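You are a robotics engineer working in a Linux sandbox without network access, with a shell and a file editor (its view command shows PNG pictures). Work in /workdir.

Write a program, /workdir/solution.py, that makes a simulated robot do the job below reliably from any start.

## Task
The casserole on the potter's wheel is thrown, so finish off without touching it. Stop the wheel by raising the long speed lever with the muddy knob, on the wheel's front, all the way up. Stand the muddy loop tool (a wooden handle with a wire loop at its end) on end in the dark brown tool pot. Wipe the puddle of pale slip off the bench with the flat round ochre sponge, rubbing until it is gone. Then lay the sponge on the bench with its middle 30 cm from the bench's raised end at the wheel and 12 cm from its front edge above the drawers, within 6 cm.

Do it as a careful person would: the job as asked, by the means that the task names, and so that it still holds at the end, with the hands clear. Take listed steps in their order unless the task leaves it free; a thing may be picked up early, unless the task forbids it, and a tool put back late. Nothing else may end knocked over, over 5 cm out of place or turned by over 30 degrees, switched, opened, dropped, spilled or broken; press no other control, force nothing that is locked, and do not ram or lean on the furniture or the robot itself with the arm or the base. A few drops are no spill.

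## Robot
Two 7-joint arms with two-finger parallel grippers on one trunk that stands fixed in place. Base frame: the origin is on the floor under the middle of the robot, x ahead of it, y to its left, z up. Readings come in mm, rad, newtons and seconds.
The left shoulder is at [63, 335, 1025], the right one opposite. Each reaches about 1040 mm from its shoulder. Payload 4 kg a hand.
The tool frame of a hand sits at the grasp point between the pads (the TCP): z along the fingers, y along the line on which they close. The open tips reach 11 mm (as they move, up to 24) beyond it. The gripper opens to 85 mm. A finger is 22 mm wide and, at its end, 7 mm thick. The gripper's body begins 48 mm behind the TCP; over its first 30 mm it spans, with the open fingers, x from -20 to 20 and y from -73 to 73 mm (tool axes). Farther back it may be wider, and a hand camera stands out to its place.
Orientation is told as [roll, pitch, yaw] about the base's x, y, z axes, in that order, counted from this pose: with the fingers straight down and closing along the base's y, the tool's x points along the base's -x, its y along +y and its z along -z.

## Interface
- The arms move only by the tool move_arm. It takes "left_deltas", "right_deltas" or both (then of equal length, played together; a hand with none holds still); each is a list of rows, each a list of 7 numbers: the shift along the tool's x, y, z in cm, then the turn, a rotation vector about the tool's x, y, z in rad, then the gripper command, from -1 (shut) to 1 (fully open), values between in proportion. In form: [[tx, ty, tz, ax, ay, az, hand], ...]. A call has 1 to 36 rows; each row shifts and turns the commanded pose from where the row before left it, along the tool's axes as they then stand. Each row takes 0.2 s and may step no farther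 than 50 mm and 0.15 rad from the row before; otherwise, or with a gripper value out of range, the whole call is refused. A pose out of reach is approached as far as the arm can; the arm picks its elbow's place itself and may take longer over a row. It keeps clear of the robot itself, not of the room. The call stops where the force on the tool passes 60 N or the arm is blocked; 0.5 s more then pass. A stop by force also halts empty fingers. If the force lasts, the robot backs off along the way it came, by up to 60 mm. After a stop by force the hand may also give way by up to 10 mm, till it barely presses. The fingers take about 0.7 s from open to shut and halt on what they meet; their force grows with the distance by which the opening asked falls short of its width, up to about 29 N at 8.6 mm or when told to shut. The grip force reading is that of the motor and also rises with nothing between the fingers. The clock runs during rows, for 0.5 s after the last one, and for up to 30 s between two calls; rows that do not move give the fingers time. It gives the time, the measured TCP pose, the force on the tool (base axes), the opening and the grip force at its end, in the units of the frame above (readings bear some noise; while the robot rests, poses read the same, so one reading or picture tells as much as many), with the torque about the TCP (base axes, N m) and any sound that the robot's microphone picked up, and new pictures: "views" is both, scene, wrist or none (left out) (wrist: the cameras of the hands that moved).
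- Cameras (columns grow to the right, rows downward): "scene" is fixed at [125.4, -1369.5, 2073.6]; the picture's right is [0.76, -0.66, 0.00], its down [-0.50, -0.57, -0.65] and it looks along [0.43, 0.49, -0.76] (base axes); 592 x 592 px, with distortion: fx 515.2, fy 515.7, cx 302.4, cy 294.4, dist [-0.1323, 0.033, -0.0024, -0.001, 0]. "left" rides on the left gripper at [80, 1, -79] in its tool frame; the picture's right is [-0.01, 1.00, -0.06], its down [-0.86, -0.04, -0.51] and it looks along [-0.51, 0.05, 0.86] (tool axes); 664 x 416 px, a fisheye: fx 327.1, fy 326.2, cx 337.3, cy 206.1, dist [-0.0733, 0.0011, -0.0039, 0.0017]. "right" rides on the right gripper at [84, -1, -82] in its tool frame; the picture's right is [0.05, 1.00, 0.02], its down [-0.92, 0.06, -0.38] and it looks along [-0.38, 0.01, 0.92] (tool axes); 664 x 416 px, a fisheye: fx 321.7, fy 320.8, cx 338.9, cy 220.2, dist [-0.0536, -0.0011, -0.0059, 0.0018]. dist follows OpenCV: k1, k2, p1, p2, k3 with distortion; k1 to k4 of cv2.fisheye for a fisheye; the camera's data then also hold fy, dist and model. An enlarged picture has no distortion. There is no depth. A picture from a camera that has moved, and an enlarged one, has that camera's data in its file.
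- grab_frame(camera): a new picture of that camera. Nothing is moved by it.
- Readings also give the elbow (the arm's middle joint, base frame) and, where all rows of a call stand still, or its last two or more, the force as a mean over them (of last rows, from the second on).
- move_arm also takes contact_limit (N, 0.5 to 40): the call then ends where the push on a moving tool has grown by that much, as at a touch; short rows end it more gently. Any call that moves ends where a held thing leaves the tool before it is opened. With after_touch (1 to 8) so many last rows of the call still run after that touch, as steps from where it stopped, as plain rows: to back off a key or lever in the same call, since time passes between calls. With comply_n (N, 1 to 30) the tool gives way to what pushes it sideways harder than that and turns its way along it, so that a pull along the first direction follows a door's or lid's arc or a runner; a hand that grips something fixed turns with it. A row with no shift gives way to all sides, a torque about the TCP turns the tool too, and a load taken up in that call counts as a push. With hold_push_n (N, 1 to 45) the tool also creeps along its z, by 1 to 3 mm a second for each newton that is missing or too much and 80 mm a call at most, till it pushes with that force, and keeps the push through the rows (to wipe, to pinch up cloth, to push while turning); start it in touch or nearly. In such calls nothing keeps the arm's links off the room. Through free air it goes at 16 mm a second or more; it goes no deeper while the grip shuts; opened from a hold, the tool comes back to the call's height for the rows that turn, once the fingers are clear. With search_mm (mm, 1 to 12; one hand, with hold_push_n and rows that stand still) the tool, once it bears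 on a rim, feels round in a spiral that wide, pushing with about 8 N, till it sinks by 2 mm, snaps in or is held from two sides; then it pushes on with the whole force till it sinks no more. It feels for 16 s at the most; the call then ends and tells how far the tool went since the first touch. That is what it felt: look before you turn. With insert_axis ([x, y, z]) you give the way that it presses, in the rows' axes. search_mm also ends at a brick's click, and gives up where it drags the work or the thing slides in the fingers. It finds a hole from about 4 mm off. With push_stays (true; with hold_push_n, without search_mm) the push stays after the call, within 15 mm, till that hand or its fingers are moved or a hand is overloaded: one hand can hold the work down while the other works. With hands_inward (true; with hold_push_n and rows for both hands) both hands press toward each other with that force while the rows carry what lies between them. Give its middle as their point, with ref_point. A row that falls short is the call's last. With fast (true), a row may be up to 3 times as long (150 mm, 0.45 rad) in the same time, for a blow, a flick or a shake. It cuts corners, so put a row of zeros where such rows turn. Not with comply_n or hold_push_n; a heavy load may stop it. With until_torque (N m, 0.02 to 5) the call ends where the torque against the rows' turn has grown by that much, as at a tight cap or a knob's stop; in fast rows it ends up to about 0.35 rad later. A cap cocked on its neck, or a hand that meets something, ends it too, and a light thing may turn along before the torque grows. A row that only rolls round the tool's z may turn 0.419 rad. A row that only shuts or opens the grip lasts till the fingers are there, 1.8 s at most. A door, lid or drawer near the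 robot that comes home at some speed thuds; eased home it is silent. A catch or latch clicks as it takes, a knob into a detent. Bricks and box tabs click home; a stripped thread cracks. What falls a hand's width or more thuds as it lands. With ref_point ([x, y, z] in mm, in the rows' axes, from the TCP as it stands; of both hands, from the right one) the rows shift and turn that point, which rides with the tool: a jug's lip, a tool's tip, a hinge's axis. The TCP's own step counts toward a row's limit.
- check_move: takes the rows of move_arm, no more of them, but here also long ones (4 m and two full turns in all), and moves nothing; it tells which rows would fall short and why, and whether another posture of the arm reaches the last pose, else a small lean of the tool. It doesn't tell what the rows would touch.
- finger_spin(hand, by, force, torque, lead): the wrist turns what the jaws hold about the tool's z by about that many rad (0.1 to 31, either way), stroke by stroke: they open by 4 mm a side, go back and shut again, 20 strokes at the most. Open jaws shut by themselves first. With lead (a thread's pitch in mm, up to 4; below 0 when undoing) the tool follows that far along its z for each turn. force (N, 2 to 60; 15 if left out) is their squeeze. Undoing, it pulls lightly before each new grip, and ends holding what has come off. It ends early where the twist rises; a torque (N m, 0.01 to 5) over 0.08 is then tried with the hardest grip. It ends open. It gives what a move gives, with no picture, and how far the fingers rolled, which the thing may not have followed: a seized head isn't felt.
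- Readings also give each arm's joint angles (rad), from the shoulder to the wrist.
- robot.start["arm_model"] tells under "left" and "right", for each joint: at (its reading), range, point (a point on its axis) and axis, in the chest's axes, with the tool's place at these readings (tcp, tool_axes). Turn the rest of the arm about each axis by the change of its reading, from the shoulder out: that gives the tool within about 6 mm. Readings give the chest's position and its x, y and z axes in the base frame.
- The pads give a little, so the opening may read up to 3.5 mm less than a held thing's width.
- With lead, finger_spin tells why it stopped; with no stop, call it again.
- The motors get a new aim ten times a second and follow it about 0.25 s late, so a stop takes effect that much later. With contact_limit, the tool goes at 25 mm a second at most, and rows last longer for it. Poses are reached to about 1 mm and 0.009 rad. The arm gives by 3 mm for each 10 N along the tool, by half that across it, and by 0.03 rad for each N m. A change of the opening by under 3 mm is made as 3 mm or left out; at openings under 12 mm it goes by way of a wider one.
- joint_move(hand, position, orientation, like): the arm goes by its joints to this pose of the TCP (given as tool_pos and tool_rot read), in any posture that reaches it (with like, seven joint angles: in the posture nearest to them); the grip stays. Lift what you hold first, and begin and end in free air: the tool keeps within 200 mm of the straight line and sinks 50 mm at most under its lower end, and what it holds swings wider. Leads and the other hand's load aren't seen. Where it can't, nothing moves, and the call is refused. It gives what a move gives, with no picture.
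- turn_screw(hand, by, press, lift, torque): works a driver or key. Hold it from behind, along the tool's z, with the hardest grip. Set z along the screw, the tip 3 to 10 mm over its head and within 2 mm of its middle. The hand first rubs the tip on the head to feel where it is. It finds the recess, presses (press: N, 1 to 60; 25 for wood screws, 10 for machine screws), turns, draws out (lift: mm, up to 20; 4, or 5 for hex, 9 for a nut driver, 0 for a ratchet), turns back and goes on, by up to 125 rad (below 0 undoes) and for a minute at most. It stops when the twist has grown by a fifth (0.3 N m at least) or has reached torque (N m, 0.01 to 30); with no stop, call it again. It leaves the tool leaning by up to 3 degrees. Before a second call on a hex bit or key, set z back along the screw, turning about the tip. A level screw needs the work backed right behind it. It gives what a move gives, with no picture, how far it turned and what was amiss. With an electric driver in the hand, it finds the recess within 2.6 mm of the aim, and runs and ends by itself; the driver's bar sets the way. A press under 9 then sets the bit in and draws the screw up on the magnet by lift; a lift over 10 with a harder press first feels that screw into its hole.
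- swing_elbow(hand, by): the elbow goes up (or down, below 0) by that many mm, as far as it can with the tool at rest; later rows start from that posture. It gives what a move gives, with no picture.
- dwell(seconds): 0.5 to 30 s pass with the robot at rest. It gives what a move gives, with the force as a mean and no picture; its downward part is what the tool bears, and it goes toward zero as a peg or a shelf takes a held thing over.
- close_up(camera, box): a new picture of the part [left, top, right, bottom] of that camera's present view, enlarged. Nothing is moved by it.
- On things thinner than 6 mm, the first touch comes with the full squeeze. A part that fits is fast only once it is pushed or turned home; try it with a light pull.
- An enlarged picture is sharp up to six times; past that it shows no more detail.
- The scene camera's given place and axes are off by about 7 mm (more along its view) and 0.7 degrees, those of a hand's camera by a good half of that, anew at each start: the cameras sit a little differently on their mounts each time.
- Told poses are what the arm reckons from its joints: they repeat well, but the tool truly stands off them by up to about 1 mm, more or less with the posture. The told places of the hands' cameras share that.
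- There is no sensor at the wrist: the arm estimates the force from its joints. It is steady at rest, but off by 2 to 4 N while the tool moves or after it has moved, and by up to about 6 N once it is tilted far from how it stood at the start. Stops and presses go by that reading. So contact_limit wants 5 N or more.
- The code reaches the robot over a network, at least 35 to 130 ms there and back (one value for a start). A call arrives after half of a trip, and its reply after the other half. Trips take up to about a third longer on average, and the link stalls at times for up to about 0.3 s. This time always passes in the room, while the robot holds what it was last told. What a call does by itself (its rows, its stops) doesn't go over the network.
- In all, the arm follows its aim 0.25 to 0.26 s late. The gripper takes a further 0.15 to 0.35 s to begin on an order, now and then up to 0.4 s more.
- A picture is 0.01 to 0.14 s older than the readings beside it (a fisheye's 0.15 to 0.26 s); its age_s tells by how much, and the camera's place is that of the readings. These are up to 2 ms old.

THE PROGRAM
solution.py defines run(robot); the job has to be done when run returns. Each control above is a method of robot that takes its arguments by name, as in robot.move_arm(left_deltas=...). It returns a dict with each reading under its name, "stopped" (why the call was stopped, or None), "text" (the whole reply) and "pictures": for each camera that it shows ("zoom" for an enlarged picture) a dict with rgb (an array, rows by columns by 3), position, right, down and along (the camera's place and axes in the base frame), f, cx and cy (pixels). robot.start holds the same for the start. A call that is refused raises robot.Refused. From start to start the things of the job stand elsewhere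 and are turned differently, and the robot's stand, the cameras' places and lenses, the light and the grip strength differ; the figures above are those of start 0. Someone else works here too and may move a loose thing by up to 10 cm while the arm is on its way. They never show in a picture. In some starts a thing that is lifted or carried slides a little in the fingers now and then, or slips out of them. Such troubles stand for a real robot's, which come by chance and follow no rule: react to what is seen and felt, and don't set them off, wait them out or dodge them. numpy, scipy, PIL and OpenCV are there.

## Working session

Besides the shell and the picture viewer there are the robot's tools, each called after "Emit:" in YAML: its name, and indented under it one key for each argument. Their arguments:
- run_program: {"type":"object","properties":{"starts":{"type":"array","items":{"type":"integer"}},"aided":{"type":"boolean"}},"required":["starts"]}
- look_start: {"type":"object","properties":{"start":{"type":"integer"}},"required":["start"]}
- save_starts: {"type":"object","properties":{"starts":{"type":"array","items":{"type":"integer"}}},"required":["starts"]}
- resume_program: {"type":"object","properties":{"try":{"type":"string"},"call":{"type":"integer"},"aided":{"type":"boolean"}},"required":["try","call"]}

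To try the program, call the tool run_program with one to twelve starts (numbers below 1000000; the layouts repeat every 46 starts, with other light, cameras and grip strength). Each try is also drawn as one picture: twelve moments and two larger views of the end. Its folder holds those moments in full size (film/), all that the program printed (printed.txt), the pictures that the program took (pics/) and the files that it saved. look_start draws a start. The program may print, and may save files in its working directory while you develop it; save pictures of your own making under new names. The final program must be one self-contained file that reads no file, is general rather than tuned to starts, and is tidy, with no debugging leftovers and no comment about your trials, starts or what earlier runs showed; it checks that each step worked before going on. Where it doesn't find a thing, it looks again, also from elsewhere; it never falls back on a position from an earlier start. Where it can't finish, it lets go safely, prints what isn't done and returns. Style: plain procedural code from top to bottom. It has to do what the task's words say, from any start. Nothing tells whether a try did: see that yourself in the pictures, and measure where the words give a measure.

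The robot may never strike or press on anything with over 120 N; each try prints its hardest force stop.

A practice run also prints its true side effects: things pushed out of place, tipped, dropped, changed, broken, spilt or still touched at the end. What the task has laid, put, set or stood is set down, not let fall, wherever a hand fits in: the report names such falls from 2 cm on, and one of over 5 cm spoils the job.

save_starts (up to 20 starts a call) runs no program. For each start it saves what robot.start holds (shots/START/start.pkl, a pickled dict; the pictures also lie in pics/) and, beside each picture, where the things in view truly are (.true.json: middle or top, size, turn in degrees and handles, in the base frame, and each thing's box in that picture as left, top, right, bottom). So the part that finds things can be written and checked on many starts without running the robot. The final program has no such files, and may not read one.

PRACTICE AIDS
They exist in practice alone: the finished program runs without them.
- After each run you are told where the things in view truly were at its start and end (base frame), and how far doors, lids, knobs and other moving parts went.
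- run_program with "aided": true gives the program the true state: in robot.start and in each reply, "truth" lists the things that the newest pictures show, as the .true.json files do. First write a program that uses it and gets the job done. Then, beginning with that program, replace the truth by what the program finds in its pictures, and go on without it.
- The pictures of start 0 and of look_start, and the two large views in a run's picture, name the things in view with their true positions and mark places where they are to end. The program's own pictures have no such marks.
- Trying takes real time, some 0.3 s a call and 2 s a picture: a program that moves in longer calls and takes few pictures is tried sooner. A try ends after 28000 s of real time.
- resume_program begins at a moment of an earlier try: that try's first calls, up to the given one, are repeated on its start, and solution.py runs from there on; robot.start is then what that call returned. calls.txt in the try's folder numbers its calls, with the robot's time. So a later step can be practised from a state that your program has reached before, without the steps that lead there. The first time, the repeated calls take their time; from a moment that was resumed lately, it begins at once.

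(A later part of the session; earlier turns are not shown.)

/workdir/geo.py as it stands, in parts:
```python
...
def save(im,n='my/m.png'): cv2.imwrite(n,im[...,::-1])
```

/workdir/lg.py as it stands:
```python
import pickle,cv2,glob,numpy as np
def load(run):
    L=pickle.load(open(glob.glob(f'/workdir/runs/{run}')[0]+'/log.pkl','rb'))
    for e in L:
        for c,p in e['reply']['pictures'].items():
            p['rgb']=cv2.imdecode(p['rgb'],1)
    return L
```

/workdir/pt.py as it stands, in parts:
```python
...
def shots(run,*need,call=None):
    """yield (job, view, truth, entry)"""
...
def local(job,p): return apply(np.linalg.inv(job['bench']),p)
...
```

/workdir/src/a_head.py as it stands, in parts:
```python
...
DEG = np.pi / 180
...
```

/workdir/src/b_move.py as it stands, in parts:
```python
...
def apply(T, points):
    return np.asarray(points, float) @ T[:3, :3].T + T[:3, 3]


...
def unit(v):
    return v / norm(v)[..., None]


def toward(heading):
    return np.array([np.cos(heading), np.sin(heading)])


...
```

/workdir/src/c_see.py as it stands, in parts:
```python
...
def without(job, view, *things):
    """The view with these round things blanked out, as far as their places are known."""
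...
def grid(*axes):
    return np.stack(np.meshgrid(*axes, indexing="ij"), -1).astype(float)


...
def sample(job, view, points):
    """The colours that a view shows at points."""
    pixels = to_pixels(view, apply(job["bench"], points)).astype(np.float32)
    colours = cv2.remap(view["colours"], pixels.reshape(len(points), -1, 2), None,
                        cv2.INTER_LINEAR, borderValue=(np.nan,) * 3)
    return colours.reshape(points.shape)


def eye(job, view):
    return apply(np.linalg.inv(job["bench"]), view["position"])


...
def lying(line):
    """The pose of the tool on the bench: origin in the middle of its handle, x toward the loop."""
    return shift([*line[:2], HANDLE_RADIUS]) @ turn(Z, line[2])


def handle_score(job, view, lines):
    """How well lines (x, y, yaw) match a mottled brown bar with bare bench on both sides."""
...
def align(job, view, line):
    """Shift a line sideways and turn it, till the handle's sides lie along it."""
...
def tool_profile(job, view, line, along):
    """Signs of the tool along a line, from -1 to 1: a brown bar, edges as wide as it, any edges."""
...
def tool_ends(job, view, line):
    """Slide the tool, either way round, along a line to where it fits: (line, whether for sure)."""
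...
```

Emit:
run_program:
  starts: [32,0,3,7,11,14,19,22,26,38,41,45]
  aided: true

```text
start 32: the program ran to its end; ended at 621 s after 360 calls; force stops 0; side effects: none; picture: runs/039_start32/film.png
truly, at the start (base frame, mm): wheel speed lever middle [630.0, 221.0, 537.0], turned to 20.0 degrees (shut 0.0, open 30.0); muddy loop tool middle [512.0, -224.0, 717.0], turned 86.0 degrees; brown tool pot middle [628.0, -286.0, 767.0], turned 138.0 degrees; muddy round sponge middle [722.0, -39.0, 721.0]; pottery bench top [790.0, -634.0, 710.0], turned -86.0 degrees; wet clay dab middle [683.0, 28.0, 722.0]
truly, at the end (base frame, mm): wheel speed lever middle [630.0, 221.0, 537.0], turned to 20.0 degrees (shut 0.0, open 30.0); muddy loop tool middle [639.0, -301.0, 780.0], turned 133.0 degrees; brown tool pot middle [628.0, -286.0, 767.0], turned 138.0 degrees; muddy round sponge middle [722.0, -39.0, 721.0]; pottery bench top [790.0, -634.0, 710.0], turned -86.0 degrees
truly, parts that move: wheel speed lever turns from 0 (shut) to 30 (open) degrees: 20 at the start, 20 to 20 on the way, 20 at the end; calliper leg turns from 0 (shut) to 70 (open) degrees: 0 at the start, 0 to 0 on the way, 0 at the end; top bench drawer slides from 0 (shut) to 360 (open) mm: 0 at the start, 0 to 0 on the way, 0 at the end; middle bench drawer slides from 0 (shut) to 360 (open) mm: 0 at the start, 0 to 0 on the way, 0 at the end; banding wheel top turns from 0 (shut) to 360 (open) degrees: -0 at the start, -0 to -0 on the way, -0 at the end
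The attempt failed: stopped in row 3 (right hand): the held thing left the tool; the commanded pose is now the measured one
The attempt failed: test drop
The tool LANDED [ 177.6 -201.6    8.1] tilt 90 pot [ 216.7 -321.7]
The attempt failed: stopped in row 7 (left hand): the held thing left the tool; the commanded pose is now the measured one
The attempt failed: test drop
The tool LANDED [ 215.1 -196.4    7.1] tilt 1 pot [ 213.1 -320.7]
The attempt failed: the loop tool had to be laid down for a better grip
The attempt failed: test drop
The tool LANDED [ 238.6 -178.2    7.1] tilt 179 pot [ 216.7 -321. ]
The attempt failed: test drop
The tool LANDED [ 264.3 -182.2    7.1] tilt 1 pot [ 216.7 -321.3]
The attempt failed: test drop
The tool LANDED [ 236.5 -166.     7.1] tilt 134 pot [ 213.1 -320.3]
Done.

start 0: the program ran to its end; ended at 609 s after 329 calls; force stops 0; side effects: none; picture: runs/039_start0/film.png
truly, at the start (base frame, mm): wheel speed lever middle [736.0, 84.0, 540.0], turned to 20.0 degrees (shut 0.0, open 30.0); muddy loop tool middle [570.0, -462.0, 720.0], turned -118.0 degrees; brown tool pot middle [702.0, -485.0, 771.0], turned -105.0 degrees; muddy round sponge middle [816.0, -180.0, 725.0]; pottery bench top [857.0, -777.0, 713.0], turned -88.0 degrees
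truly, at the end (base frame, mm): wheel speed lever middle [736.0, 84.0, 540.0], turned to 20.0 degrees (shut 0.0, open 30.0); muddy loop tool middle [720.0, -485.0, 783.0], turned 178.0 degrees; brown tool pot middle [702.0, -485.0, 771.0], turned -105.0 degrees; muddy round sponge middle [816.0, -180.0, 725.0]; pottery bench top [857.0, -777.0, 713.0], turned -88.0 degrees
truly, parts that move: wheel speed lever turns from 0 (shut) to 30 (open) degrees: 20 at the start, 20 to 20 on the way, 20 at the end; calliper leg turns from 0 (shut) to 70 (open) degrees: 0 at the start, 0 to 0 on the way, 0 at the end; top bench drawer slides from 0 (shut) to 360 (open) mm: 0 at the start, 0 to 0 on the way, 0 at the end; middle bench drawer slides from 0 (shut) to 360 (open) mm: 0 at the start, 0 to 0 on the way, 0 at the end; wheel power switch turns from 0 (shut) to 24 (open) degrees: 24 at the start, 24 to 24 on the way, 24 at the end; banding wheel top turns from 0 (shut) to 360 (open) degrees: -0 at the start, -0 to -0 on the way, -0 at the end
The attempt failed: the loop tool has moved
The attempt failed: the loop tool had to be laid down for a better grip
The attempt failed: test drop
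The tool LANDED [ 215.9 -191.6    6.9] tilt 1 pot [ 204.8 -383.7]
The attempt failed: test drop
The tool LANDED [ 221.2 -214.8    6.9] tilt 1 pot [ 204.8 -385.7]
The attempt failed: test drop
The tool LANDED [ 228.9 -224.     6.9] tilt 1 pot [ 204.8 -385.7]
The attempt failed: test drop
The tool LANDED [ 264.  -191.1    7.9] tilt 46 pot [ 204.4 -386. ]
The attempt failed: test drop
The tool LANDED [ 265.8 -197.2    7.9] tilt 134 pot [ 204.8 -385.7]
Done.

start 3: the program ran to its end; ended at 534 s after 297 calls; force stops 0; side effects: none; picture: runs/039_start3/film.png
truly, at the start (base frame, mm): wheel speed lever middle [639.0, 116.0, 537.0], turned to 20.0 degrees (shut 0.0, open 30.0); muddy loop tool middle [425.0, -337.0, 717.0], turned 55.0 degrees; brown tool pot middle [557.0, -479.0, 767.0], turned 59.0 degrees; muddy round sponge middle [682.0, -156.0, 721.0]; pottery bench top [641.0, -754.0, 710.0], turned -96.0 degrees
truly, at the end (base frame, mm): wheel speed lever middle [639.0, 116.0, 537.0], turned to 20.0 degrees (shut 0.0, open 30.0); muddy loop tool middle [556.0, -501.0, 779.0], turned 94.0 degrees; brown tool pot middle [560.0, -486.0, 767.0], turned 60.0 degrees; muddy round sponge middle [682.0, -156.0, 721.0]; pottery bench top [641.0, -754.0, 710.0], turned -96.0 degrees
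truly, parts that move: wheel speed lever turns from 0 (shut) to 30 (open) degrees: 20 at the start, 20 to 20 on the way, 20 at the end; calliper leg turns from 0 (shut) to 70 (open) degrees: 0 at the start, 0 to 0 on the way, 0 at the end; top bench drawer slides from 0 (shut) to 360 (open) mm: 0 at the start, 0 to 0 on the way, 0 at the end; middle bench drawer slides from 0 (shut) to 360 (open) mm: 0 at the start, 0 to 0 on the way, 0 at the end; banding wheel top turns from 0 (shut) to 360 (open) degrees: -0 at the start, -0 to -0 on the way, -0 at the end; wheel power switch turns from 0 (shut) to 24 (open) degrees: 24 at the start, 24 to 24 on the way, 24 at the end
The attempt failed: test drop
The tool LANDED [ 203.  -270.3    6.8] tilt 179 pot [ 236.3 -418.3]
The attempt failed: test drop
The tool LANDED [ 218.2 -206.3    7.8] tilt 134 pot [ 236.  -418.7]
The attempt failed: test drop
The tool LANDED [ 205.4 -217.7    8.8] tilt 90 pot [ 236. -418.]
The attempt failed: the loop tool has moved
The attempt failed: test drop
The tool LANDED [ 126.3 -361.1    7.8] tilt 134 pot [ 235.6 -414. ]
The attempt failed: test drop
The tool LANDED [ 197.  -373.5    7.8] tilt 46 pot [ 234.9 -414. ]
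Done.

start 7: the program ran to its end; ended at 530 s after 312 calls; force stops 0; side effects: none; picture: runs/039_start7/film.png
truly, at the start (base frame, mm): wheel speed lever middle [703.0, 174.0, 535.0], turned to 20.0 degrees (shut 0.0, open 30.0); muddy loop tool middle [439.0, -316.0, 716.0], turned -120.0 degrees; brown tool pot middle [610.0, -345.0, 766.0], turned 69.0 degrees; muddy round sponge middle [750.0, -98.0, 720.0]; pottery bench top [718.0, -696.0, 708.0], turned -95.0 degrees; middle-sized clay ball middle [773.0, -329.0, 739.0]
truly, at the end (base frame, mm): wheel speed lever middle [703.0, 174.0, 535.0], turned to 20.0 degrees (shut 0.0, open 30.0); muddy loop tool middle [614.0, -330.0, 777.0], turned -113.0 degrees; brown tool pot middle [610.0, -345.0, 766.0], turned 69.0 degrees; muddy round sponge middle [750.0, -98.0, 720.0]; pottery bench top [718.0, -696.0, 708.0], turned -95.0 degrees
truly, parts that move: wheel speed lever turns from 0 (shut) to 30 (open) degrees: 20 at the start, 20 to 20 on the way, 20 at the end; calliper leg turns from 0 (shut) to 70 (open) degrees: 0 at the start, 0 to 0 on the way, 0 at the end; top bench drawer slides from 0 (shut) to 360 (open) mm: 0 at the start, 0 to 0 on the way, 0 at the end; banding wheel top turns from 0 (shut) to 360 (open) degrees: -0 at the start, -0 to -0 on the way, -0 at the end; middle bench drawer slides from 0 (shut) to 360 (open) mm: 0 at the start, 0 to 0 on the way, 0 at the end
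The attempt failed: test drop
The tool LANDED [ 230.4 -198.8    7.8] tilt 179 pot [ 209.4 -341. ]
The attempt failed: test drop
The tool LANDED [ 204.3 -199.1    7.8] tilt 1 pot [ 210.1 -341.3]
The attempt failed: test drop
The tool LANDED [ 210.9 -171.4    7.8] tilt 179 pot [ 210.1 -341. ]
The attempt failed: test drop
The tool LANDED [ 196.4 -223.9    7.8] tilt 1 pot [ 211.8 -341. ]
The attempt failed: the loop tool has moved
The attempt failed: the loop tool had to be laid down for a better grip
The attempt failed: test drop
The tool LANDED [ 215.5 -190.     7.8] tilt 179 pot [ 207.4 -342. ]
Done.

start 11: the program ran to its end; ended at 712 s after 457 calls; force stops 0; side effects: none; picture: runs/039_start11/film.png
truly, at the start (base frame, mm): wheel speed lever middle [773.0, 322.0, 552.0], turned to 20.0 degrees (shut 0.0, open 30.0); muddy loop tool middle [650.0, -202.0, 732.0], turned 82.0 degrees; brown tool pot middle [807.0, -254.0, 782.0], turned 142.0 degrees; muddy round sponge middle [867.0, 62.0, 736.0]; pottery bench top [940.0, -532.0, 725.0], turned -85.0 degrees
truly, at the end (base frame, mm): wheel speed lever middle [773.0, 322.0, 552.0], turned to 20.0 degrees (shut 0.0, open 30.0); muddy loop tool middle [828.0, -250.0, 795.0], turned -161.0 degrees; brown tool pot middle [807.0, -254.0, 782.0], turned 142.0 degrees; muddy round sponge middle [867.0, 62.0, 736.0]; pottery bench top [940.0, -532.0, 725.0], turned -85.0 degrees
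truly, parts that move: wheel speed lever turns from 0 (shut) to 30 (open) degrees: 20 at the start, 20 to 20 on the way, 20 at the end; calliper leg turns from 0 (shut) to 70 (open) degrees: 0 at the start, 0 to 0 on the way, 0 at the end; top bench drawer slides from 0 (shut) to 360 (open) mm: 0 at the start, 0 to 0 on the way, 0 at the end; wheel reverse switch turns from 0 (shut) to 24 (open) degrees: -0 at the start, -0 to -0 on the way, -0 at the end; wheel power switch turns from 0 (shut) to 24 (open) degrees: 24 at the start, 24 to 24 on the way, 24 at the end; banding wheel top turns from 0 (shut) to 360 (open) degrees: -0 at the start, -0 to -0 on the way, -0 at the end; middle bench drawer slides from 0 (shut) to 360 (open) mm: 0 at the start, 0 to 0 on the way, 0 at the end
The attempt failed: the loop tool has moved
The attempt failed: test drop
The tool LANDED [ 157.6 -413.3    7.2] tilt 179 pot [ 243.6 -391.3]
The attempt failed: test drop
The tool LANDED [ 249.6 -242.1    7.2] tilt 1 pot [ 243.9 -392. ]
The attempt failed: stopped in row 1 (left hand): the held thing left the tool; the commanded pose is now the measured one
The attempt failed: the loop tool had to be laid down for a better grip
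The attempt failed: test drop
The tool LANDED [ 252.7 -266.5    8.2] tilt 134 pot [ 241.9 -392.3]
The attempt failed: the loop tool had to be laid down for a better grip
The attempt failed: test drop
The tool LANDED [ 268.3 -197.5    7.2] tilt 179 pot [ 241.3 -392.7]
The attempt failed: the loop tool had to be laid down for a better grip
The attempt failed: test drop
The tool LANDED [ 247.7 -191.8    8.2] tilt 46 pot [ 243.3 -394. ]
The attempt failed: the loop tool had to be laid down for a better grip
Done.

start 14: the program ran to its end; ended at 692 s after 401 calls; force stops 0; side effects: none; picture: runs/039_start14/film.png
truly, at the start (base frame, mm): wheel speed lever middle [723.0, 119.0, 548.0], turned to 20.0 degrees (shut 0.0, open 30.0); muddy loop tool middle [560.0, -301.0, 728.0], turned 78.0 degrees; brown tool pot middle [621.0, -480.0, 778.0], turned 72.0 degrees; muddy round sponge middle [774.0, -152.0, 732.0]; pottery bench top [754.0, -750.0, 721.0], turned -94.0 degrees
truly, at the end (base frame, mm): wheel speed lever middle [723.0, 119.0, 548.0], turned to 20.0 degrees (shut 0.0, open 30.0); muddy loop tool middle [627.0, -497.0, 791.0], turned 118.0 degrees; brown tool pot middle [621.0, -480.0, 778.0], turned 72.0 degrees; muddy round sponge middle [774.0, -152.0, 732.0]; pottery bench top [754.0, -750.0, 721.0], turned -94.0 degrees
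truly, parts that move: wheel speed lever turns from 0 (shut) to 30 (open) degrees: 20 at the start, 20 to 20 on the way, 20 at the end; calliper leg turns from 0 (shut) to 70 (open) degrees: 0 at the start, 0 to 0 on the way, 0 at the end; top bench drawer slides from 0 (shut) to 360 (open) mm: 0 at the start, 0 to 0 on the way, 0 at the end; middle bench drawer slides from 0 (shut) to 360 (open) mm: 0 at the start, 0 to 0 on the way, 0 at the end; banding wheel top turns from 0 (shut) to 360 (open) degrees: -0 at the start, -0 to -0 on the way, -0 at the end; wheel power switch turns from 0 (shut) to 24 (open) degrees: 24 at the start, 24 to 24 on the way, 24 at the end
The attempt failed: test drop
The tool LANDED [ 304.9 -326.2    7.7] tilt 134 pot [ 196.5 -421. ]
The attempt failed: stopped in row 3 (right hand): the held thing left the tool; the commanded pose is now the measured one
The attempt failed: the loop tool had to be laid down for a better grip
The attempt failed: test drop
The tool LANDED [ 171.5 -296.2    6.7] tilt 1 pot [ 193.1 -420. ]
The attempt failed: the loop tool had to be laid down for a better grip
The attempt failed: stopped in row 1 (left hand): the held thing left the tool; the commanded pose is now the measured one
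The attempt failed: test drop
The tool LANDED [ 234.1 -169.7    6.7] tilt 1 pot [ 193.5 -420. ]
The attempt failed: test drop
The tool LANDED [ 235.6 -235.7    7.7] tilt 46 pot [ 193.8 -421. ]
The attempt failed: test drop
The tool LANDED [ 196.7 -180.2    7.7] tilt 46 pot [ 193.5 -420. ]
Done.

start 19: the program ran to its end; ended at 869 s after 529 calls; force stops 0; side effects: sponge was laid on the spill, not wiped over it; picture: runs/039_start19/film.png
truly, at the start (base frame, mm): wheel speed lever middle [763.0, 262.0, 534.0], turned to 20.0 degrees (shut 0.0, open 30.0); muddy loop tool middle [608.0, -212.0, 714.0], turned 17.0 degrees; brown tool pot middle [682.0, -333.0, 764.0], turned -89.0 degrees; muddy round sponge middle [827.0, -6.0, 718.0]; pottery bench top [836.0, -605.0, 707.0], turned -91.0 degrees
truly, at the end (base frame, mm): wheel speed lever middle [763.0, 262.0, 534.0], turned to 20.0 degrees (shut 0.0, open 30.0); muddy loop tool middle [591.0, -37.0, 714.0], turned 58.0 degrees; brown tool pot middle [682.0, -333.0, 764.0], turned -89.0 degrees; muddy round sponge middle [831.0, 0.0, 718.0]; pottery bench top [836.0, -605.0, 707.0], turned -91.0 degrees
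truly, parts that move: wheel speed lever turns from 0 (shut) to 30 (open) degrees: 20 at the start, 20 to 20 on the way, 20 at the end; calliper leg turns from 0 (shut) to 70 (open) degrees: 0 at the start, 0 to 0 on the way, 0 at the end; top bench drawer slides from 0 (shut) to 360 (open) mm: 0 at the start, 0 to 0 on the way, 0 at the end; middle bench drawer slides from 0 (shut) to 360 (open) mm: 0 at the start, 0 to 0 on the way, 0 at the end; wheel reverse switch turns from 0 (shut) to 24 (open) degrees: -0 at the start, -0 to -0 on the way, -0 at the end; wheel power switch turns from 0 (shut) to 24 (open) degrees: 24 at the start, 24 to 24 on the way, 24 at the end; banding wheel top turns from 0 (shut) to 360 (open) degrees: -0 at the start, -0 to -0 on the way, -0 at the end
The attempt failed: stopped in row 20 (right hand): the held thing left the tool; the commanded pose is now the measured one
The attempt failed: test drop
The tool LANDED [ 216.2 -229.2    6.9] tilt 1 pot [ 189.8 -413.3]
The attempt failed: test drop
The tool LANDED [ 214.6 -249.3    7.9] tilt 46 pot [ 189.8 -413. ]
The attempt failed: test drop
The tool LANDED [ 235.4 -149.8    7.9] tilt 134 pot [ 186.5 -412.3]
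The attempt failed: stopped in row 1 (left hand): the held thing left the tool; the commanded pose is now the measured one
The attempt failed: the loop tool had to be laid down for a better grip
The attempt failed: test drop
The tool LANDED [ 229.6 -246.9    7.9] tilt 134 pot [ 189.8 -412.7]
The attempt failed: test drop
The tool LANDED [ 232.7 -164.9    7.9] tilt 134 pot [ 189.8 -413.7]
The attempt failed: the loop tool had to be laid down for a better grip
The attempt failed: stopped in row 16 (right hand): the held thing left the tool; the commanded pose is now the measured one
The attempt failed: the loop tool had to be laid down for a better grip
The attempt failed: stopped in row 10 (left hand): the held thing left the tool; the commanded pose is now the measured one
The attempt failed: stopped in row 5 (right hand): the held thing left the tool; the commanded pose is now the measured one
The attempt failed: the loop tool had to be laid down for a better grip
Not done: stand the loop tool in the pot; wipe up the slip and lay the sponge at its place

start 22: the program ran to its end; ended at 606 s after 367 calls; force stops 0; side effects: sponge was laid on the spill, not wiped over it; picture: runs/039_start22/film.png
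truly, at the start (base frame, mm): wheel speed lever middle [822.0, 237.0, 547.0], turned to 20.0 degrees (shut 0.0, open 30.0); muddy loop tool middle [559.0, -206.0, 727.0], turned -85.0 degrees; brown tool pot middle [749.0, -280.0, 777.0], turned 9.0 degrees; muddy round sponge middle [867.0, -36.0, 731.0]; pottery bench top [833.0, -633.0, 720.0], turned -95.0 degrees
truly, at the end (base frame, mm): wheel speed lever middle [822.0, 237.0, 547.0], turned to 20.0 degrees (shut 0.0, open 30.0); muddy loop tool middle [765.0, -288.0, 789.0], turned 145.0 degrees; brown tool pot middle [749.0, -280.0, 777.0], turned 9.0 degrees; muddy round sponge middle [874.0, -33.0, 731.0]; pottery bench top [833.0, -633.0, 720.0], turned -95.0 degrees
truly, parts that move: wheel speed lever turns from 0 (shut) to 30 (open) degrees: 20 at the start, 20 to 20 on the way, 20 at the end; calliper leg turns from 0 (shut) to 70 (open) degrees: 0 at the start, 0 to 0 on the way, 0 at the end; top bench drawer slides from 0 (shut) to 360 (open) mm: 0 at the start, 0 to 0 on the way, 0 at the end; middle bench drawer slides from 0 (shut) to 360 (open) mm: 0 at the start, 0 to 0 on the way, 0 at the end; banding wheel top turns from 0 (shut) to 360 (open) degrees: -0 at the start, -0 to -0 on the way, -0 at the end; wheel power switch turns from 0 (shut) to 24 (open) degrees: 24 at the start, 24 to 24 on the way, 24 at the end
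The attempt failed: test drop
The tool LANDED [ 215.6 -172.7    8.4] tilt 134 pot [ 232.3 -337.3]
The attempt failed: test drop
The tool LANDED [ 250.8 -215.6    7.4] tilt 1 pot [ 232.3 -337.3]
The attempt failed: the loop tool had to be laid down for a better grip
The attempt failed: test drop
The tool LANDED [ 245.7 -130.7    8.4] tilt 46 pot [ 231. -335.]
The attempt failed: the loop tool had to be laid down for a better grip
The attempt failed: test drop
The tool LANDED [ 245.3 -136.7    7.4] tilt 1 pot [ 230. -336.]
The attempt failed: the loop tool had to be laid down for a better grip
The attempt failed: test drop
The tool LANDED [ 185.5 -152.5    8.4] tilt 46 pot [ 230.6 -335.3]
Done.

start 26: the program ran to its end; ended at 666 s after 389 calls; force stops 0; side effects: none; picture: runs/039_start26/film.png
truly, at the start (base frame, mm): wheel speed lever middle [796.0, -417.0, 549.0], turned to 20.0 degrees (shut 0.0, open 30.0); muddy loop tool middle [333.0, -628.0, 729.0], turned -75.0 degrees; brown tool pot middle [443.0, -780.0, 779.0], turned 68.0 degrees; muddy round sponge middle [665.0, -660.0, 733.0]; pottery bench top [271.0, -1111.0, 722.0], turned -133.0 degrees
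truly, at the end (base frame, mm): wheel speed lever middle [796.0, -417.0, 549.0], turned to 20.0 degrees (shut 0.0, open 30.0); muddy loop tool middle [450.0, -762.0, 792.0], turned -113.0 degrees; brown tool pot middle [443.0, -780.0, 779.0], turned 68.0 degrees; muddy round sponge middle [665.0, -660.0, 733.0]; pottery bench top [271.0, -1111.0, 722.0], turned -133.0 degrees
truly, parts that move: wheel speed lever turns from 0 (shut) to 30 (open) degrees: 20 at the start, 20 to 20 on the way, 20 at the end; calliper leg turns from 0 (shut) to 70 (open) degrees: 0 at the start, 0 to 0 on the way, 0 at the end; top bench drawer slides from 0 (shut) to 360 (open) mm: 0 at the start, 0 to 0 on the way, 0 at the end; banding wheel top turns from 0 (shut) to 360 (open) degrees: -0 at the start, -0 to -0 on the way, -0 at the end; middle bench drawer slides from 0 (shut) to 360 (open) mm: 0 at the start, 0 to 0 on the way, 0 at the end; wheel reverse switch turns from 0 (shut) to 24 (open) degrees: -0 at the start, -0 to -0 on the way, -0 at the end; wheel power switch turns from 0 (shut) to 24 (open) degrees: 24 at the start, 24 to 24 on the way, 24 at the end
The attempt failed: the loop tool has moved
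The attempt failed: stopped in row 7 (right hand): the held thing left the tool; the commanded pose is now the measured one
The attempt failed: test drop
The tool LANDED [ 120.5 -136.7    7.5] tilt 1 pot [ 247.3 -321. ]
The attempt failed: test drop
The tool LANDED [ 157.3 -157.     7.5] tilt 134 pot [ 247.3 -320.3]
The attempt failed: test drop
The tool LANDED [ 191.5 -105.8    7.5] tilt 46 pot [ 247.3 -320.3]
The attempt failed: test drop
The tool LANDED [ 205.7 -167.8    7.5] tilt 179 pot [ 247.3 -321. ]
The attempt failed: stopped in row 9 (right hand): the held thing left the tool; the commanded pose is now the measured one
The attempt failed: test drop
The tool LANDED [ 273.4 -175.8    7.5] tilt 46 pot [ 246.9 -320.3]
Done.

start 38: the program ran to its end; ended at 573 s after 322 calls; force stops 0; side effects: none; picture: runs/039_start38/film.png
truly, at the start (base frame, mm): wheel speed lever middle [642.0, 61.0, 542.0], turned to 20.0 degrees (shut 0.0, open 30.0); muddy loop tool middle [533.0, -444.0, 722.0], turned -125.0 degrees; brown tool pot middle [675.0, -474.0, 772.0], turned -6.0 degrees; muddy round sponge middle [741.0, -196.0, 726.0]; pottery bench top [828.0, -789.0, 714.0], turned -84.0 degrees
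truly, at the end (base frame, mm): wheel speed lever middle [642.0, 61.0, 542.0], turned to 20.0 degrees (shut 0.0, open 30.0); muddy loop tool middle [682.0, -489.0, 784.0], turned 108.0 degrees; brown tool pot middle [675.0, -474.0, 772.0], turned -7.0 degrees; muddy round sponge middle [741.0, -196.0, 726.0]; pottery bench top [828.0, -789.0, 714.0], turned -84.0 degrees
truly, parts that move: wheel speed lever turns from 0 (shut) to 30 (open) degrees: 20 at the start, 20 to 20 on the way, 20 at the end; calliper leg turns from 0 (shut) to 70 (open) degrees: 0 at the start, 0 to 0 on the way, 0 at the end; top bench drawer slides from 0 (shut) to 360 (open) mm: 0 at the start, 0 to 0 on the way, 0 at the end; banding wheel top turns from 0 (shut) to 360 (open) degrees: -0 at the start, -0 to -0 on the way, -0 at the end; middle bench drawer slides from 0 (shut) to 360 (open) mm: 0 at the start, 0 to 0 on the way, 0 at the end; wheel reverse switch turns from 0 (shut) to 24 (open) degrees: -0 at the start, -0 to -0 on the way, -0 at the end
The attempt failed: test drop
The tool LANDED [162.5 -80.8   7.4] tilt 1 pot [ 231.  -351.3]
The attempt failed: the loop tool has moved
The attempt failed: the loop tool has moved
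The attempt failed: test drop
The tool LANDED [ 194.7 -153.8    7.4] tilt 179 pot [ 231.  -351.3]
The attempt failed: test drop
The tool LANDED [ 174.6 -208.9    7.4] tilt 134 pot [ 232.  -353.7]
The attempt failed: test drop
The tool LANDED [ 178.9 -224.5    8.4] tilt 90 pot [ 231.7 -353.7]
The attempt failed: test drop
The tool LANDED [ 195.2 -158.9    7.4] tilt 46 pot [ 232.7 -354. ]
Done.

start 41: the program ran to its end; ended at 475 s after 270 calls; force stops 0; side effects: none; picture: runs/039_start41/film.png
truly, at the start (base frame, mm): wheel speed lever middle [816.0, -322.0, 545.0], turned to 20.0 degrees (shut 0.0, open 30.0); muddy loop tool middle [347.0, -624.0, 725.0], turned -122.0 degrees; brown tool pot middle [422.0, -758.0, 775.0], turned -60.0 degrees; muddy round sponge middle [696.0, -571.0, 729.0]; pottery bench top [323.0, -1039.0, 717.0], turned -131.0 degrees; middle-sized clay ball middle [581.0, -772.0, 748.0]; pointed wooden rib middle [700.0, -658.0, 720.0], turned -131.0 degrees; plaster block middle [709.0, -737.0, 734.0], turned -131.0 degrees; wet clay dab middle [717.0, -496.0, 730.0]
truly, at the end (base frame, mm): wheel speed lever middle [816.0, -322.0, 545.0], turned to 20.0 degrees (shut 0.0, open 30.0); muddy loop tool middle [413.0, -771.0, 788.0], turned 55.0 degrees; brown tool pot middle [422.0, -758.0, 775.0], turned -60.0 degrees; muddy round sponge middle [696.0, -571.0, 729.0]; pottery bench top [323.0, -1039.0, 717.0], turned -131.0 degrees
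truly, parts that move: wheel speed lever turns from 0 (shut) to 30 (open) degrees: 20 at the start, 20 to 20 on the way, 20 at the end; calliper leg turns from 0 (shut) to 70 (open) degrees: 0 at the start, 0 to 0 on the way, 0 at the end; top bench drawer slides from 0 (shut) to 360 (open) mm: 0 at the start, 0 to 0 on the way, 0 at the end; wheel reverse switch turns from 0 (shut) to 24 (open) degrees: -0 at the start, -0 to -0 on the way, -0 at the end; middle bench drawer slides from 0 (shut) to 360 (open) mm: 0 at the start, 0 to 0 on the way, 0 at the end; banding wheel top turns from 0 (shut) to 360 (open) degrees: -0 at the start, -0 to -0 on the way, -0 at the end; wheel power switch turns from 0 (shut) to 24 (open) degrees: 24 at the start, 24 to 24 on the way, 24 at the end
The attempt failed: the loop tool has moved
The attempt failed: test drop
The tool LANDED [ 183.9 -147.6    7.6] tilt 46 pot [ 246.3 -403.7]
The attempt failed: test drop
The tool LANDED [ 217.4 -163.5    7.6] tilt 1 pot [ 246.3 -403.7]
The attempt failed: test drop
The tool LANDED [ 226.9 -160.7    7.6] tilt 46 pot [ 246.3 -403.7]
The attempt failed: test drop
The tool LANDED [ 227.4 -210.4    7.6] tilt 179 pot [ 246.6 -404.3]
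The attempt failed: test drop
The tool LANDED [ 196.1 -221.5    8.6] tilt 90 pot [ 246.3 -404. ]
Done.

start 45: the program ran to its end; ended at 441 s after 275 calls; force stops 0; side effects: none; picture: runs/039_start45/film.png
truly, at the start (base frame, mm): wheel speed lever middle [618.0, 55.0, 535.0], turned to 20.0 degrees (shut 0.0, open 30.0); muddy loop tool middle [430.0, -443.0, 715.0], turned 153.0 degrees; brown tool pot middle [558.0, -491.0, 765.0], turned -96.0 degrees; muddy round sponge middle [662.0, -218.0, 719.0]; pottery bench top [626.0, -815.0, 708.0], turned -96.0 degrees; middle-sized clay ball middle [685.0, -449.0, 739.0]
truly, at the end (base frame, mm): wheel speed lever middle [618.0, 55.0, 535.0], turned to 20.0 degrees (shut 0.0, open 30.0); muddy loop tool middle [540.0, -405.0, 716.0], turned 56.0 degrees; brown tool pot middle [558.0, -491.0, 765.0], turned -96.0 degrees; muddy round sponge middle [662.0, -218.0, 719.0]; pottery bench top [626.0, -815.0, 708.0], turned -96.0 degrees
truly, parts that move: wheel speed lever turns from 0 (shut) to 30 (open) degrees: 20 at the start, 20 to 20 on the way, 20 at the end; calliper leg turns from 0 (shut) to 70 (open) degrees: 0 at the start, 0 to 0 on the way, 0 at the end; top bench drawer slides from 0 (shut) to 360 (open) mm: 0 at the start, 0 to 0 on the way, 0 at the end; wheel power switch turns from 0 (shut) to 24 (open) degrees: 24 at the start, 24 to 24 on the way, 24 at the end; middle bench drawer slides from 0 (shut) to 360 (open) mm: 0 at the start, 0 to 0 on the way, 0 at the end; banding wheel top turns from 0 (shut) to 360 (open) degrees: -0 at the start, -0 to -0 on the way, -0 at the end
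The attempt failed: test drop
The tool LANDED [ 224.2 -283.5    8.2] tilt 46 pot [ 250.6 -366.7]
The attempt failed: the loop tool was not found
The attempt failed: the loop tool was not found
The attempt failed: the loop tool was not found
The attempt failed: the loop tool was not found
The attempt failed: the loop tool was not found
The attempt failed: the loop tool was not found
The attempt failed: the loop tool was not found
Not done: stand the loop tool in the pot; wipe up the slip and lay the sponge at its place
```

```bash
cd /workdir; cat my/mockout.txt; grep -v "^   approach\|stays \[" runs/039_start45/out.txt | sed -n '8,34p' | cut -c1-150; echo ......; grep -v "stays \[\|scene pot\|ochre\|^pot\|seek the pot\|seek the sponge\|approach the sponge\|held?\|The attempt failed: stopped" runs/039_start19/out.txt | tail -75 | cut -c1-130
```

```text
46 DONE loop 5.5
1 DONE loop 5.0
5 DONE loop 6.9
9 DONE loop 4.3
55 DONE lever 5.2
58 DONE 1x the loop tool had to be laid down for a better grip; loop 7.5
109 DONE loop 4.2
41 DONE pot 4.5
45 DONE loop 7.2 pot 4.2
42 DONE 1x some slip is left; puddle 11.7 puddle 11.7 puddle 11.7 puddle 11.7 puddle 11.7 puddle 11.7
91 DONE loop 7.1
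137 DONE loop 7.1
183 DONE loop 7.1
clean: 65 of 78
bench felt 1.0 ERR [-0.9  2.5 -0.2  0.1]
  seek the pot [ 247.2 -364.7  115. ] right [ 250.6 -366.7  115. ] [62 68]
pot [ 250.6 -366.7] False ERR [0.2 0.7]
  scene pot [ 271.5 -383. ] [56 64]
  seek the sponge [327.6 -87.3   0. ] right [328.2 -84.    0. ] [70 73]
sponge at [328.2 -84. ] ERR [0.5 1.7]
  seek the loop tool [ 130 -280    0] right [ 142. -339.    0.] 155 58
  seek the loop tool [ 142. -339.    0.] right [ 141.4 -338.5    0. ] 148 63
tool [ 141.4 -338.5    2.7] ERR [-0.7  2.7 -0.3] 1.1
  scene pot [ 271.5 -383. ] [60 65]
tool grip right 1 lean -8 cant -6 skew -30
  width 15.7 [-2.4, 1.5, 3.5]
in pot [-40. 170.  30.] 170 2.2 HELD [-1.9  0.1 -0.7] tilt 77
   #51 t=102.3 move_arm heard: thud
DROP lower_into_pot 6 12 loop at [ 216.4 -215.4  179. ] end at [ 215.7 -241.5  283.8]
The attempt failed: test drop
  held? 0.0 28.7
  seek the pot [ 247.2 -364.7  115. ] right [ 250.6 -366.7  115. ] [60 68]
  ochre in pot 0
pot [ 250.6 -366.7] False ERR [0.2 0.7]
  scene pot [ 271.2 -383. ] [55 65]
  seek the sponge [327.9 -86.7   0. ] right [328.2 -84.    0. ] [70 73]
sponge at [328.2 -84. ] ERR [0.5 1.7]
The tool LANDED [ 224.2 -283.5    8.2] tilt 46 pot [ 250.6 -366.7]
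  seek the loop tool [ 130 -280    0] right None [70 73]
  seek the loop tool [ 260 -130    0] right None [70 73]
  seek the loop tool [ 220 -420    0] right None [70 73]
......
   approach the loop tool right  4.2
  seek the loop tool [ 255.5 -149.8    0. ] right [ 253.4 -150.8    0. ] 168 42
tool [ 253.4 -150.8    3.7] ERR [ 0.5 -0.3  0.4] 1.4
   approach the loop tool right  11.5
tool grip right 48 lean 64 cant 6 skew 0
  width 14.8 [-1.4, 1.4, 1.8]
   approach the middle of the bench right  4.4
   approach a place on the bench right  6.5
The attempt failed: the loop tool had to be laid down for a better grip
   approach the pot right  4.4
sponge at [328.2 -84. ] ERR [ 1.3 -0.3]
   approach the loop tool right  4.3
  seek the loop tool [ 130 -280    0] right [  81.4 -139.     0. ] 157 69
   approach the loop tool right  4.2
  seek the loop tool [  81.4 -139.     0. ] right [  80.6 -139.     0. ] 155 77
tool [  80.6 -139.     1.6] ERR [0.2 1.1 0.4] 1.3
   approach the loop tool right  4.4
tool grip right 22 lean 24 cant 0 skew 0
  width 15.6 [-2.5, -0.4, 3.5]
   approach the middle of the bench right  4.6
   #378 t=615.8 move_arm stopped in row 16 (right hand): the held thing left the tool; the commanded pose is now the measured one
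   approach the pot left  6.8
sponge at [327.9 -84.3] ERR [ 0.9 -0.6]
   approach the loop tool left  5.1
  seek the loop tool [ 130 -280    0] left [ 252.1 -105.4    0. ] 115 19
   approach the loop tool left  4.4
  seek the loop tool [ 252.1 -105.4    0. ] left [ 256.3 -106.3    0. ] 136 23
tool [ 256.3 -106.3    2.7] ERR [ 1.3 -1.3  0.4] -2.3
   approach the loop tool left  11.9
tool grip left 48 lean 64 cant 6 skew 0
  width 14.8 [-1.0, 0.3, 2.5]
   approach the middle of the bench left  4.6
   approach a place on the bench left  8.1
The attempt failed: the loop tool had to be laid down for a better grip
   approach the pot left  6.2
sponge at [330.5 -78.7] ERR [0.7 0. ]
   approach the loop tool left  4.9
  seek the loop tool [ 130 -280    0] left [  78.2 -142.3    0. ] 157 52
   approach the loop tool left  4.4
  seek the loop tool [  78.2 -142.3    0. ] left [  78.7 -142.1    0. ] 153 59
tool [  78.7 -142.1    4.2] ERR [-0.8 -1.1  0.4] -2.8
   approach the loop tool left  4.3
tool grip left 22 lean 24 cant 0 skew 0
  width 15.6 [0.5, 1.1, 4.3]
   approach the middle of the bench left  5.0
   #450 t=732.4 move_arm stopped in row 10 (left hand): the held thing left the tool; the commanded pose is now the measured one
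   approach the pot right  7.9
sponge at [331.2 -78.3] ERR [1.4 0.3]
   approach the loop tool right  7.4
  seek the loop tool [ 130 -280    0] right [ 174.1 -182.3    0. ] 159 65
   approach the loop tool right  7.2
  seek the loop tool [ 174.1 -182.3    0. ] right [ 172.7 -182.6    0. ] 162 57
tool [ 172.7 -182.6    3.7] ERR [ 1.9  0.5 -0.6] 2.1
   approach the loop tool right  10.2
tool grip right 7 lean 0 cant 0 skew 0
  width 15.2 [-0.6, 1.7, 1.7]
   approach the middle of the bench right  7.7
   approach the pot right  8.8
in pot [  0. 210.  30.] 34 1.0 HELD [ 2.6 -0.1 -3.6] tilt 99
   #487 t=793.5 move_arm stopped in row 5 (right hand): the held thing left the tool; the commanded pose is now the measured one
   approach the pot left  11.8
sponge at [330.2 -78.7] ERR [0.4 0. ]
   approach the loop tool left  9.9
  seek the loop tool [ 130 -280    0] left [ 261.  -139.2    0. ] 160 52
   approach the loop tool left  9.3
  seek the loop tool [ 261.  -139.2    0. ] left [ 261.9 -139.3    0. ] 173 79
tool [ 261.9 -139.3    3.2] ERR [-0.7 -0.1 -0.6] 0.5
   approach the loop tool left  17.4
tool grip left 48 lean 64 cant 6 skew 0
  width 14.8 [-0.1, 1.0, 3.3]
   approach the middle of the bench left  10.0
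   approach a place on the bench left  18.8
The attempt failed: the loop tool had to be laid down for a better grip
Not done: stand the loop tool in the pot; wipe up the slip and lay the sponge at its place
cpu 117.9 calls 530 sim 869.0
```

```bash
cd /workdir && cat > v45.py <<'E'
from pt import *
from PIL import Image
S=list(shots('039_start45','stand_tool','seek','!look_into_pot'))
print([(e['n'],e['call'][:5]) for _,_,_,e in S[:22]])
W=Image.new('RGB',(440*3,276*4))
for i,(job,v,tr,e) in enumerate(S[4:16]):
    im=Image.fromarray(v['rgb']); im.thumbnail((440,276)); W.paste(im,((i%3)*440,(i//3)*276))
W.save('my/a.png')
E
python v45.py
```

```text
[(27, 'grab_'), (30, 'grab_'), (31, 'close'), (34, 'grab_'), (35, 'close'), (63, 'grab_'), (66, 'grab_'), (69, 'grab_'), (72, 'grab_'), (75, 'grab_'), (78, 'grab_'), (79, 'close'), (82, 'grab_'), (83, 'close'), (86, 'grab_'), (94, 'grab_'), (97, 'grab_'), (100, 'grab_'), (103, 'grab_'), (106, 'grab_'), (109, 'grab_'), (110, 'close')]
```

View /workdir/my/a.png

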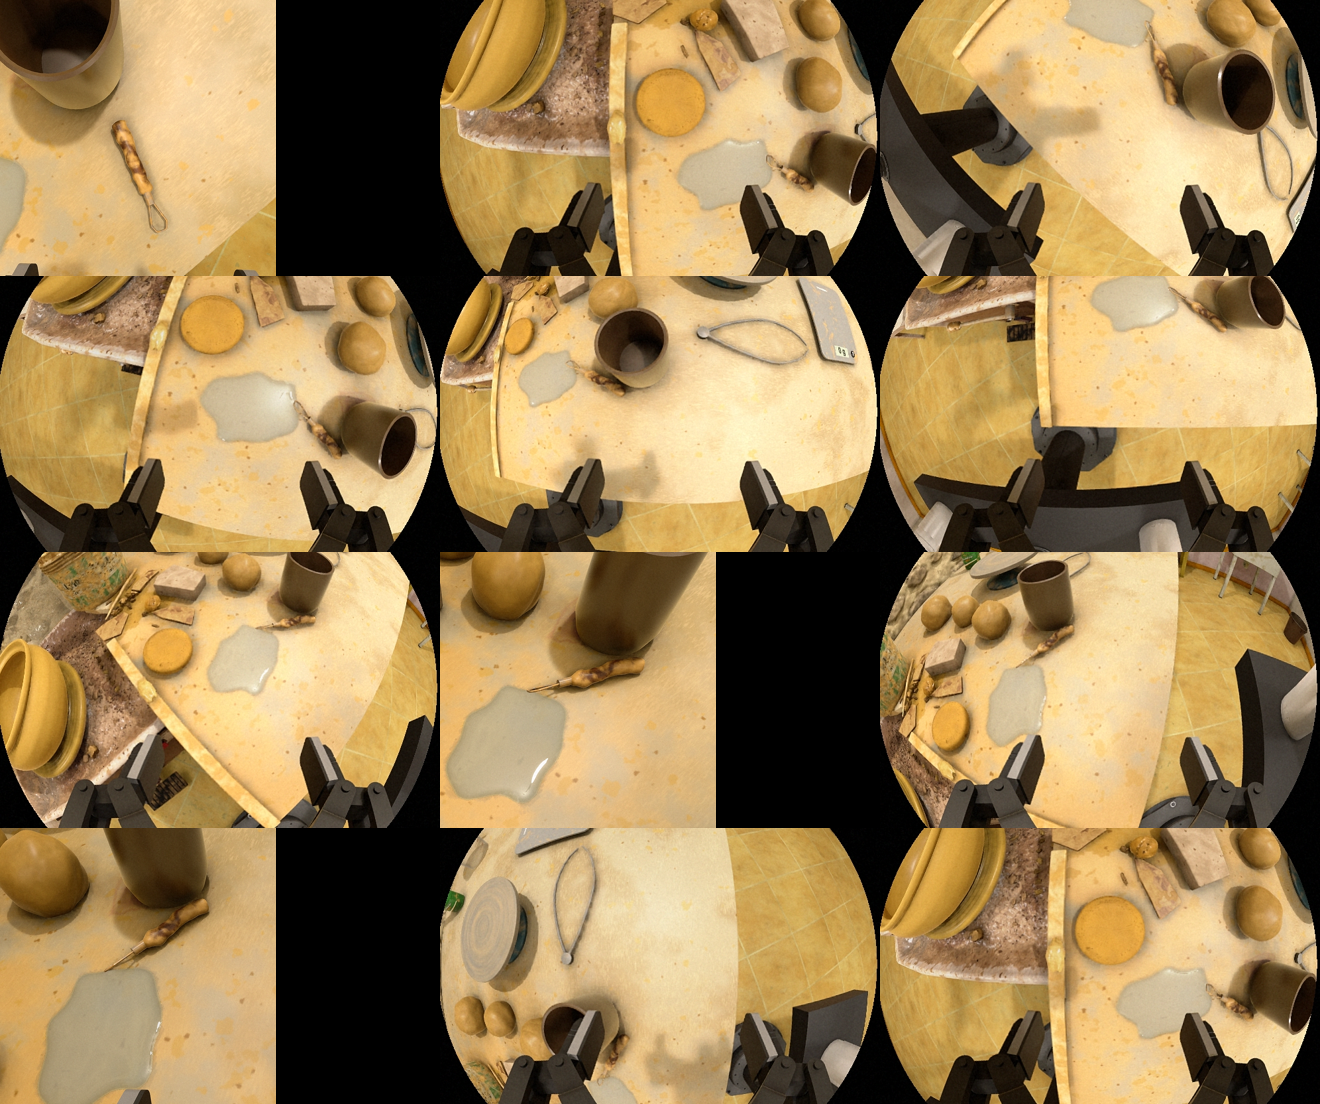

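```bash
cd /workdir && cat > mk_tool.py <<'E'
"""collect pictures of tool searches with the true line"""
from pt import *
D=[]
for run in sorted(os.path.basename(os.path.dirname(d)) for d in glob.glob('runs/0[23]*/log.pkl')):
    last=None;k=0
    try:
      for job,v,tr,e in shots(run,'stand_tool','seek','!look_into_pot'):
        if 'muddy loop tool' not in tr: continue
        t=tr['muddy loop tool']; c=local(job,t['centre'])
        if c[2]>10: continue
        yaw=t['yaw']*DEG-np.arctan2(job['bench'][1,0],job['bench'][0,0])
        line=np.array([*(c[:2]-24.5*toward(yaw)),yaw])
        job['sponge']=local(job,tr['muddy round sponge']['centre'])[:2]
        k+=1
        if run=='039_start45' and k>40: break
        vv={a:b for a,b in v.items() if a not in('shot','colours','rgb')}
        D.append((run,e['n'],e['call'],{a:b for a,b in job.items() if a!='now'},vv,cv2.imencode('.png',np.dstack([v['rgb'],255*np.isfinite(v['colours'][...,0]).astype(np.uint8)]))[1],line))
    except Exception as ex: print(run,ex)
pickle.dump(D,open('my/toolset.pkl','wb')); print(len(D),sum(d[2]=='close_up' for d in D))
E
time python mk_tool.py
cat > ts.py <<'E'
from pt import *
D=pickle.load(open('my/toolset.pkl','rb'))
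def get(d):
    im=cv2.imdecode(d[5],cv2.IMREAD_UNCHANGED); c=im[...,:3].astype(np.float32); c[im[...,3]==0]=np.nan
    return dict(d[3],attempt=0),dict(d[4],rgb=im[...,:3],colours=c),d[6]
E
cat > t1.py <<'E'
from ts import *
for d in D:
    if d[0]!='039_start45' or d[1]<60: continue
    job,v,line=get(d); v=without(job,v,'pot','sponge')
    lines=line+grid([-6,-3,0,3,6],[-6,-3,0,3,6],np.array([-6,0,6])*DEG).reshape(-1,3)
    s=handle_score(job,v,lines)
    print(d[1],d[2][:5],'slant %.0f'%(np.arccos(unit(eye(job,v)-line*[1,1,0])[2])/DEG),'%.2f'%s.max(),end=' ')
    l=lines[np.argmax(s)]
    for _ in range(2):
        l,sure=tool_ends(job,v,align(job,v,l)); print(apply(np.linalg.inv(lying(line)),l*[1,1,0])[:2],'%.0f'%(((l[2]-line[2])/DEG+180)%360-180),job['dbg'],end=' | ')
    print()
    if d[1] in (79,83): print((100*tool_profile(job,v,line,np.arange(-70,110)).reshape(3,-1,10).mean(2)).astype(int))
E
python t1.py
```

```text
865 368
63 grab_ slant 42 -0.17 [-5.6 -5.2] -10 -110 4 | [-4.1 -5.3] -10 -105 4 | 
66 grab_ slant 16 -0.21 [-25.4  -3.5] 7 -12 4 | [-51.9 -16.5] 19 -16 30 | 
69 grab_ slant 32 -0.09 [-3.9 -5.2] 167 -89 0 | [-3.5 -5.8] 167 -94 1 | 
72 grab_ slant 19 -0.02 [-6.2 -1.6] 6 12 20 | [ 1.1 -0.1] -2 32 45 | 
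75 grab_ slant 28 -0.14 [-29.1  -9.6] -1 -46 4 | [-39.6 -10.2] 2 -36 24 | 
78 grab_ slant 42 -0.10 [-21.7   4.4] 9 -50 20 | [8.2 6. ] -3 -96 8 | 
79 close slant 42 -0.23 [-41.9 -11.1] -179 -39 4 | [-34.5 -10.7] 176 -33 14 | 
[[-60 -43   0   0   0   0 -58 -43 -56 -71 -23 -68 -55 -56 -59 -64 -69 -72]
 [-76 -78 -75  -9 -38  26  63  60  26  44  29 -66 -72 -50 -73 -74 -75 -73]
 [-66 -70  -7   0   0  34  69  68  71  74  56  77  69  54  70  54 -27 -53]]
82 grab_ slant 45 0.15 [16.9  9.3] -175 -14 5 | [25.4  8.8] 178 26 9 | 
83 close slant 45 -0.14 [-35.3 -12.6] 1 -10 3 | [-34.8 -12.5] 1 -11 1 | 
[[-61   0   0   0   0   0 -59 -60 -61 -74 -40 -66 -64 -60 -60 -64 -67 -71]
 [-70 -82   0   0   0 -35  -8  32  54  14  37 -24 -72  -8 -60 -71 -72 -77]
 [-61 -38   0   0   0  18  63  42  78  70  58  75  72  33  49 -15 -22 -51]]
86 grab_ slant 27 -0.03 [-7.9 -1.3] -0 17 15 | [-7.4 -1.5] -1 15 15 | 
94 grab_ slant 42 -0.18 [-5.6 -4.8] 169 -107 0 | [-4.  -4.4] -8 -76 3 | 
97 grab_ slant 15 -0.22 [ 1.  -1.4] 0 3 52 | [-37.4 -11.5] 13 -16 19 | 
100 grab_ slant 31 -0.19 [-40.2 -10.2] -2 -15 14 | [-26.7  -9.3] -6 -52 8 | 
103 grab_ slant 23 0.00 [-1.9 10.5] -172 0 0 | [-50.8   2.8] 10 0 0 | 
106 grab_ slant 32 -0.17 [-31.1  -9.9] 0 -36 7 | [-42.4 -14.8] 9 -1 39 | 
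109 grab_ slant 42 -0.10 [33.8  9.6] -179 -27 5 | [34.4  8.9] 179 -3 3 | 
110 close slant 42 -0.17 [-41.2 -11.1] -180 -40 19 | [-34.7 -11.2] 175 -34 24 | 
113 grab_ slant 36 -0.21 [37.9  8.1] 179 -40 5 | [37.4  8.4] 180 -39 4 | 
114 close slant 36 -0.22 [-37.3 -13.3] 2 -17 7 | [-35.9 -12.4] 177 -23 8 | 
117 grab_ slant 39 0.00 [-0.6  4. ] 10 8 0 | [54.1 26.5] -156 0 0 | 
118 close slant 39 0.00 [ 46.8 -26.5] 160 0 0 | [ 0.7 15.1] -35 0 0 | 
126 grab_ slant 42 0.00 [ 8.3 -8. ] 170 0 0 | [-50.7  -3.3] -3 0 0 | 
129 grab_ slant 17 -0.15 [-31.9 -10.8] 3 -36 31 | [-30.5  -9.7] -2 -48 9 | 
132 grab_ slant 32 -0.19 [ 6.8 -2.4] -166 18 19 | [ 4.3 -2.4] -164 -5 4 | 
135 grab_ slant 19 0.03 [ 1.4 -0.1] -1 31 55 | [-8.1 -3.2] 7 1 7 | 
138 grab_ slant 32 -0.16 [-1.1 -0. ] 160 -139 1 | [ 6.3 -1.6] -26 -182 0 | 
141 grab_ slant 44 -0.19 [-35.5 -13.9] 1 -8 6 | [-26.1 -13.3] 172 -13 8 | 
142 close slant 44 -0.23 [-35.2 -10.9] -180 -29 1 | [-31.7 -11.2] 174 -32 16 | 
145 grab_ slant 45 0.17 [-22.7   4.4] 9 -17 20 | [-22.1   3.3] 10 -11 19 | 
146 close slant 45 -0.12 [31.6 11.3] -179 63 5 | [34.1 11.1] 178 73 12 | 
149 grab_ slant 26 0.00 [ 0.6 -1.2] 1 34 48 | [ 1.1 -1.2] 1 34 47 | 
157 grab_ slant 41 -0.12 [ 0.6 -2.9] -0 11 58 | [-2.9 -5. ] 172 -70 0 | 
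160 grab_ slant 15 -0.19 [ 2.2 -1.6] 0 -10 51 | [-33.7  -8. ] 10 -11 11 | 
163 grab_ slant 31 -0.33 [-37.3 -11.1] -1 -14 0 | [-36.8 -10. ] -1 -28 1 | 
166 grab_ slant 24 0.00 [ 26.2 -18.9] 160 0 0 | [-29.9   0.9] -21 0 0 | 
real	0m50.739s
user	0m46.858s
sys	0m3.173s
```

```bash
cd /workdir && cat > t2.py <<'E'
from ts import *
seen=set(); ims=[]
for d in D[::-1]:
    if not (d[0]=='039_start45' and 60<d[1]<90) and (d[2]!='close_up' or d[0][4:] in seen): continue
    seen.add(d[0][4:])
    job,v,line=get(d); v=without(job,v,'pot','sponge')
    s=sample(job,v,apply(lying(line),grid(np.arange(-60,105,.66),np.arange(-26,27,.66),[0])[:,:,0]))
    im=u8(s.transpose(1,0,2)); cv2.putText(im,d[0][9:]+' %d'%d[1],(2,10),0,.35,(0,0,255)); ims.append(im)
ims=ims[:66]
while len(ims)%6: ims.append(0*ims[0])
cv2.imwrite('my/a.png',np.vstack([np.hstack(ims[i:i+6]) for i in range(0,len(ims),6)])[...,::-1])
E
python t2.py
```

```text
(no output)
```

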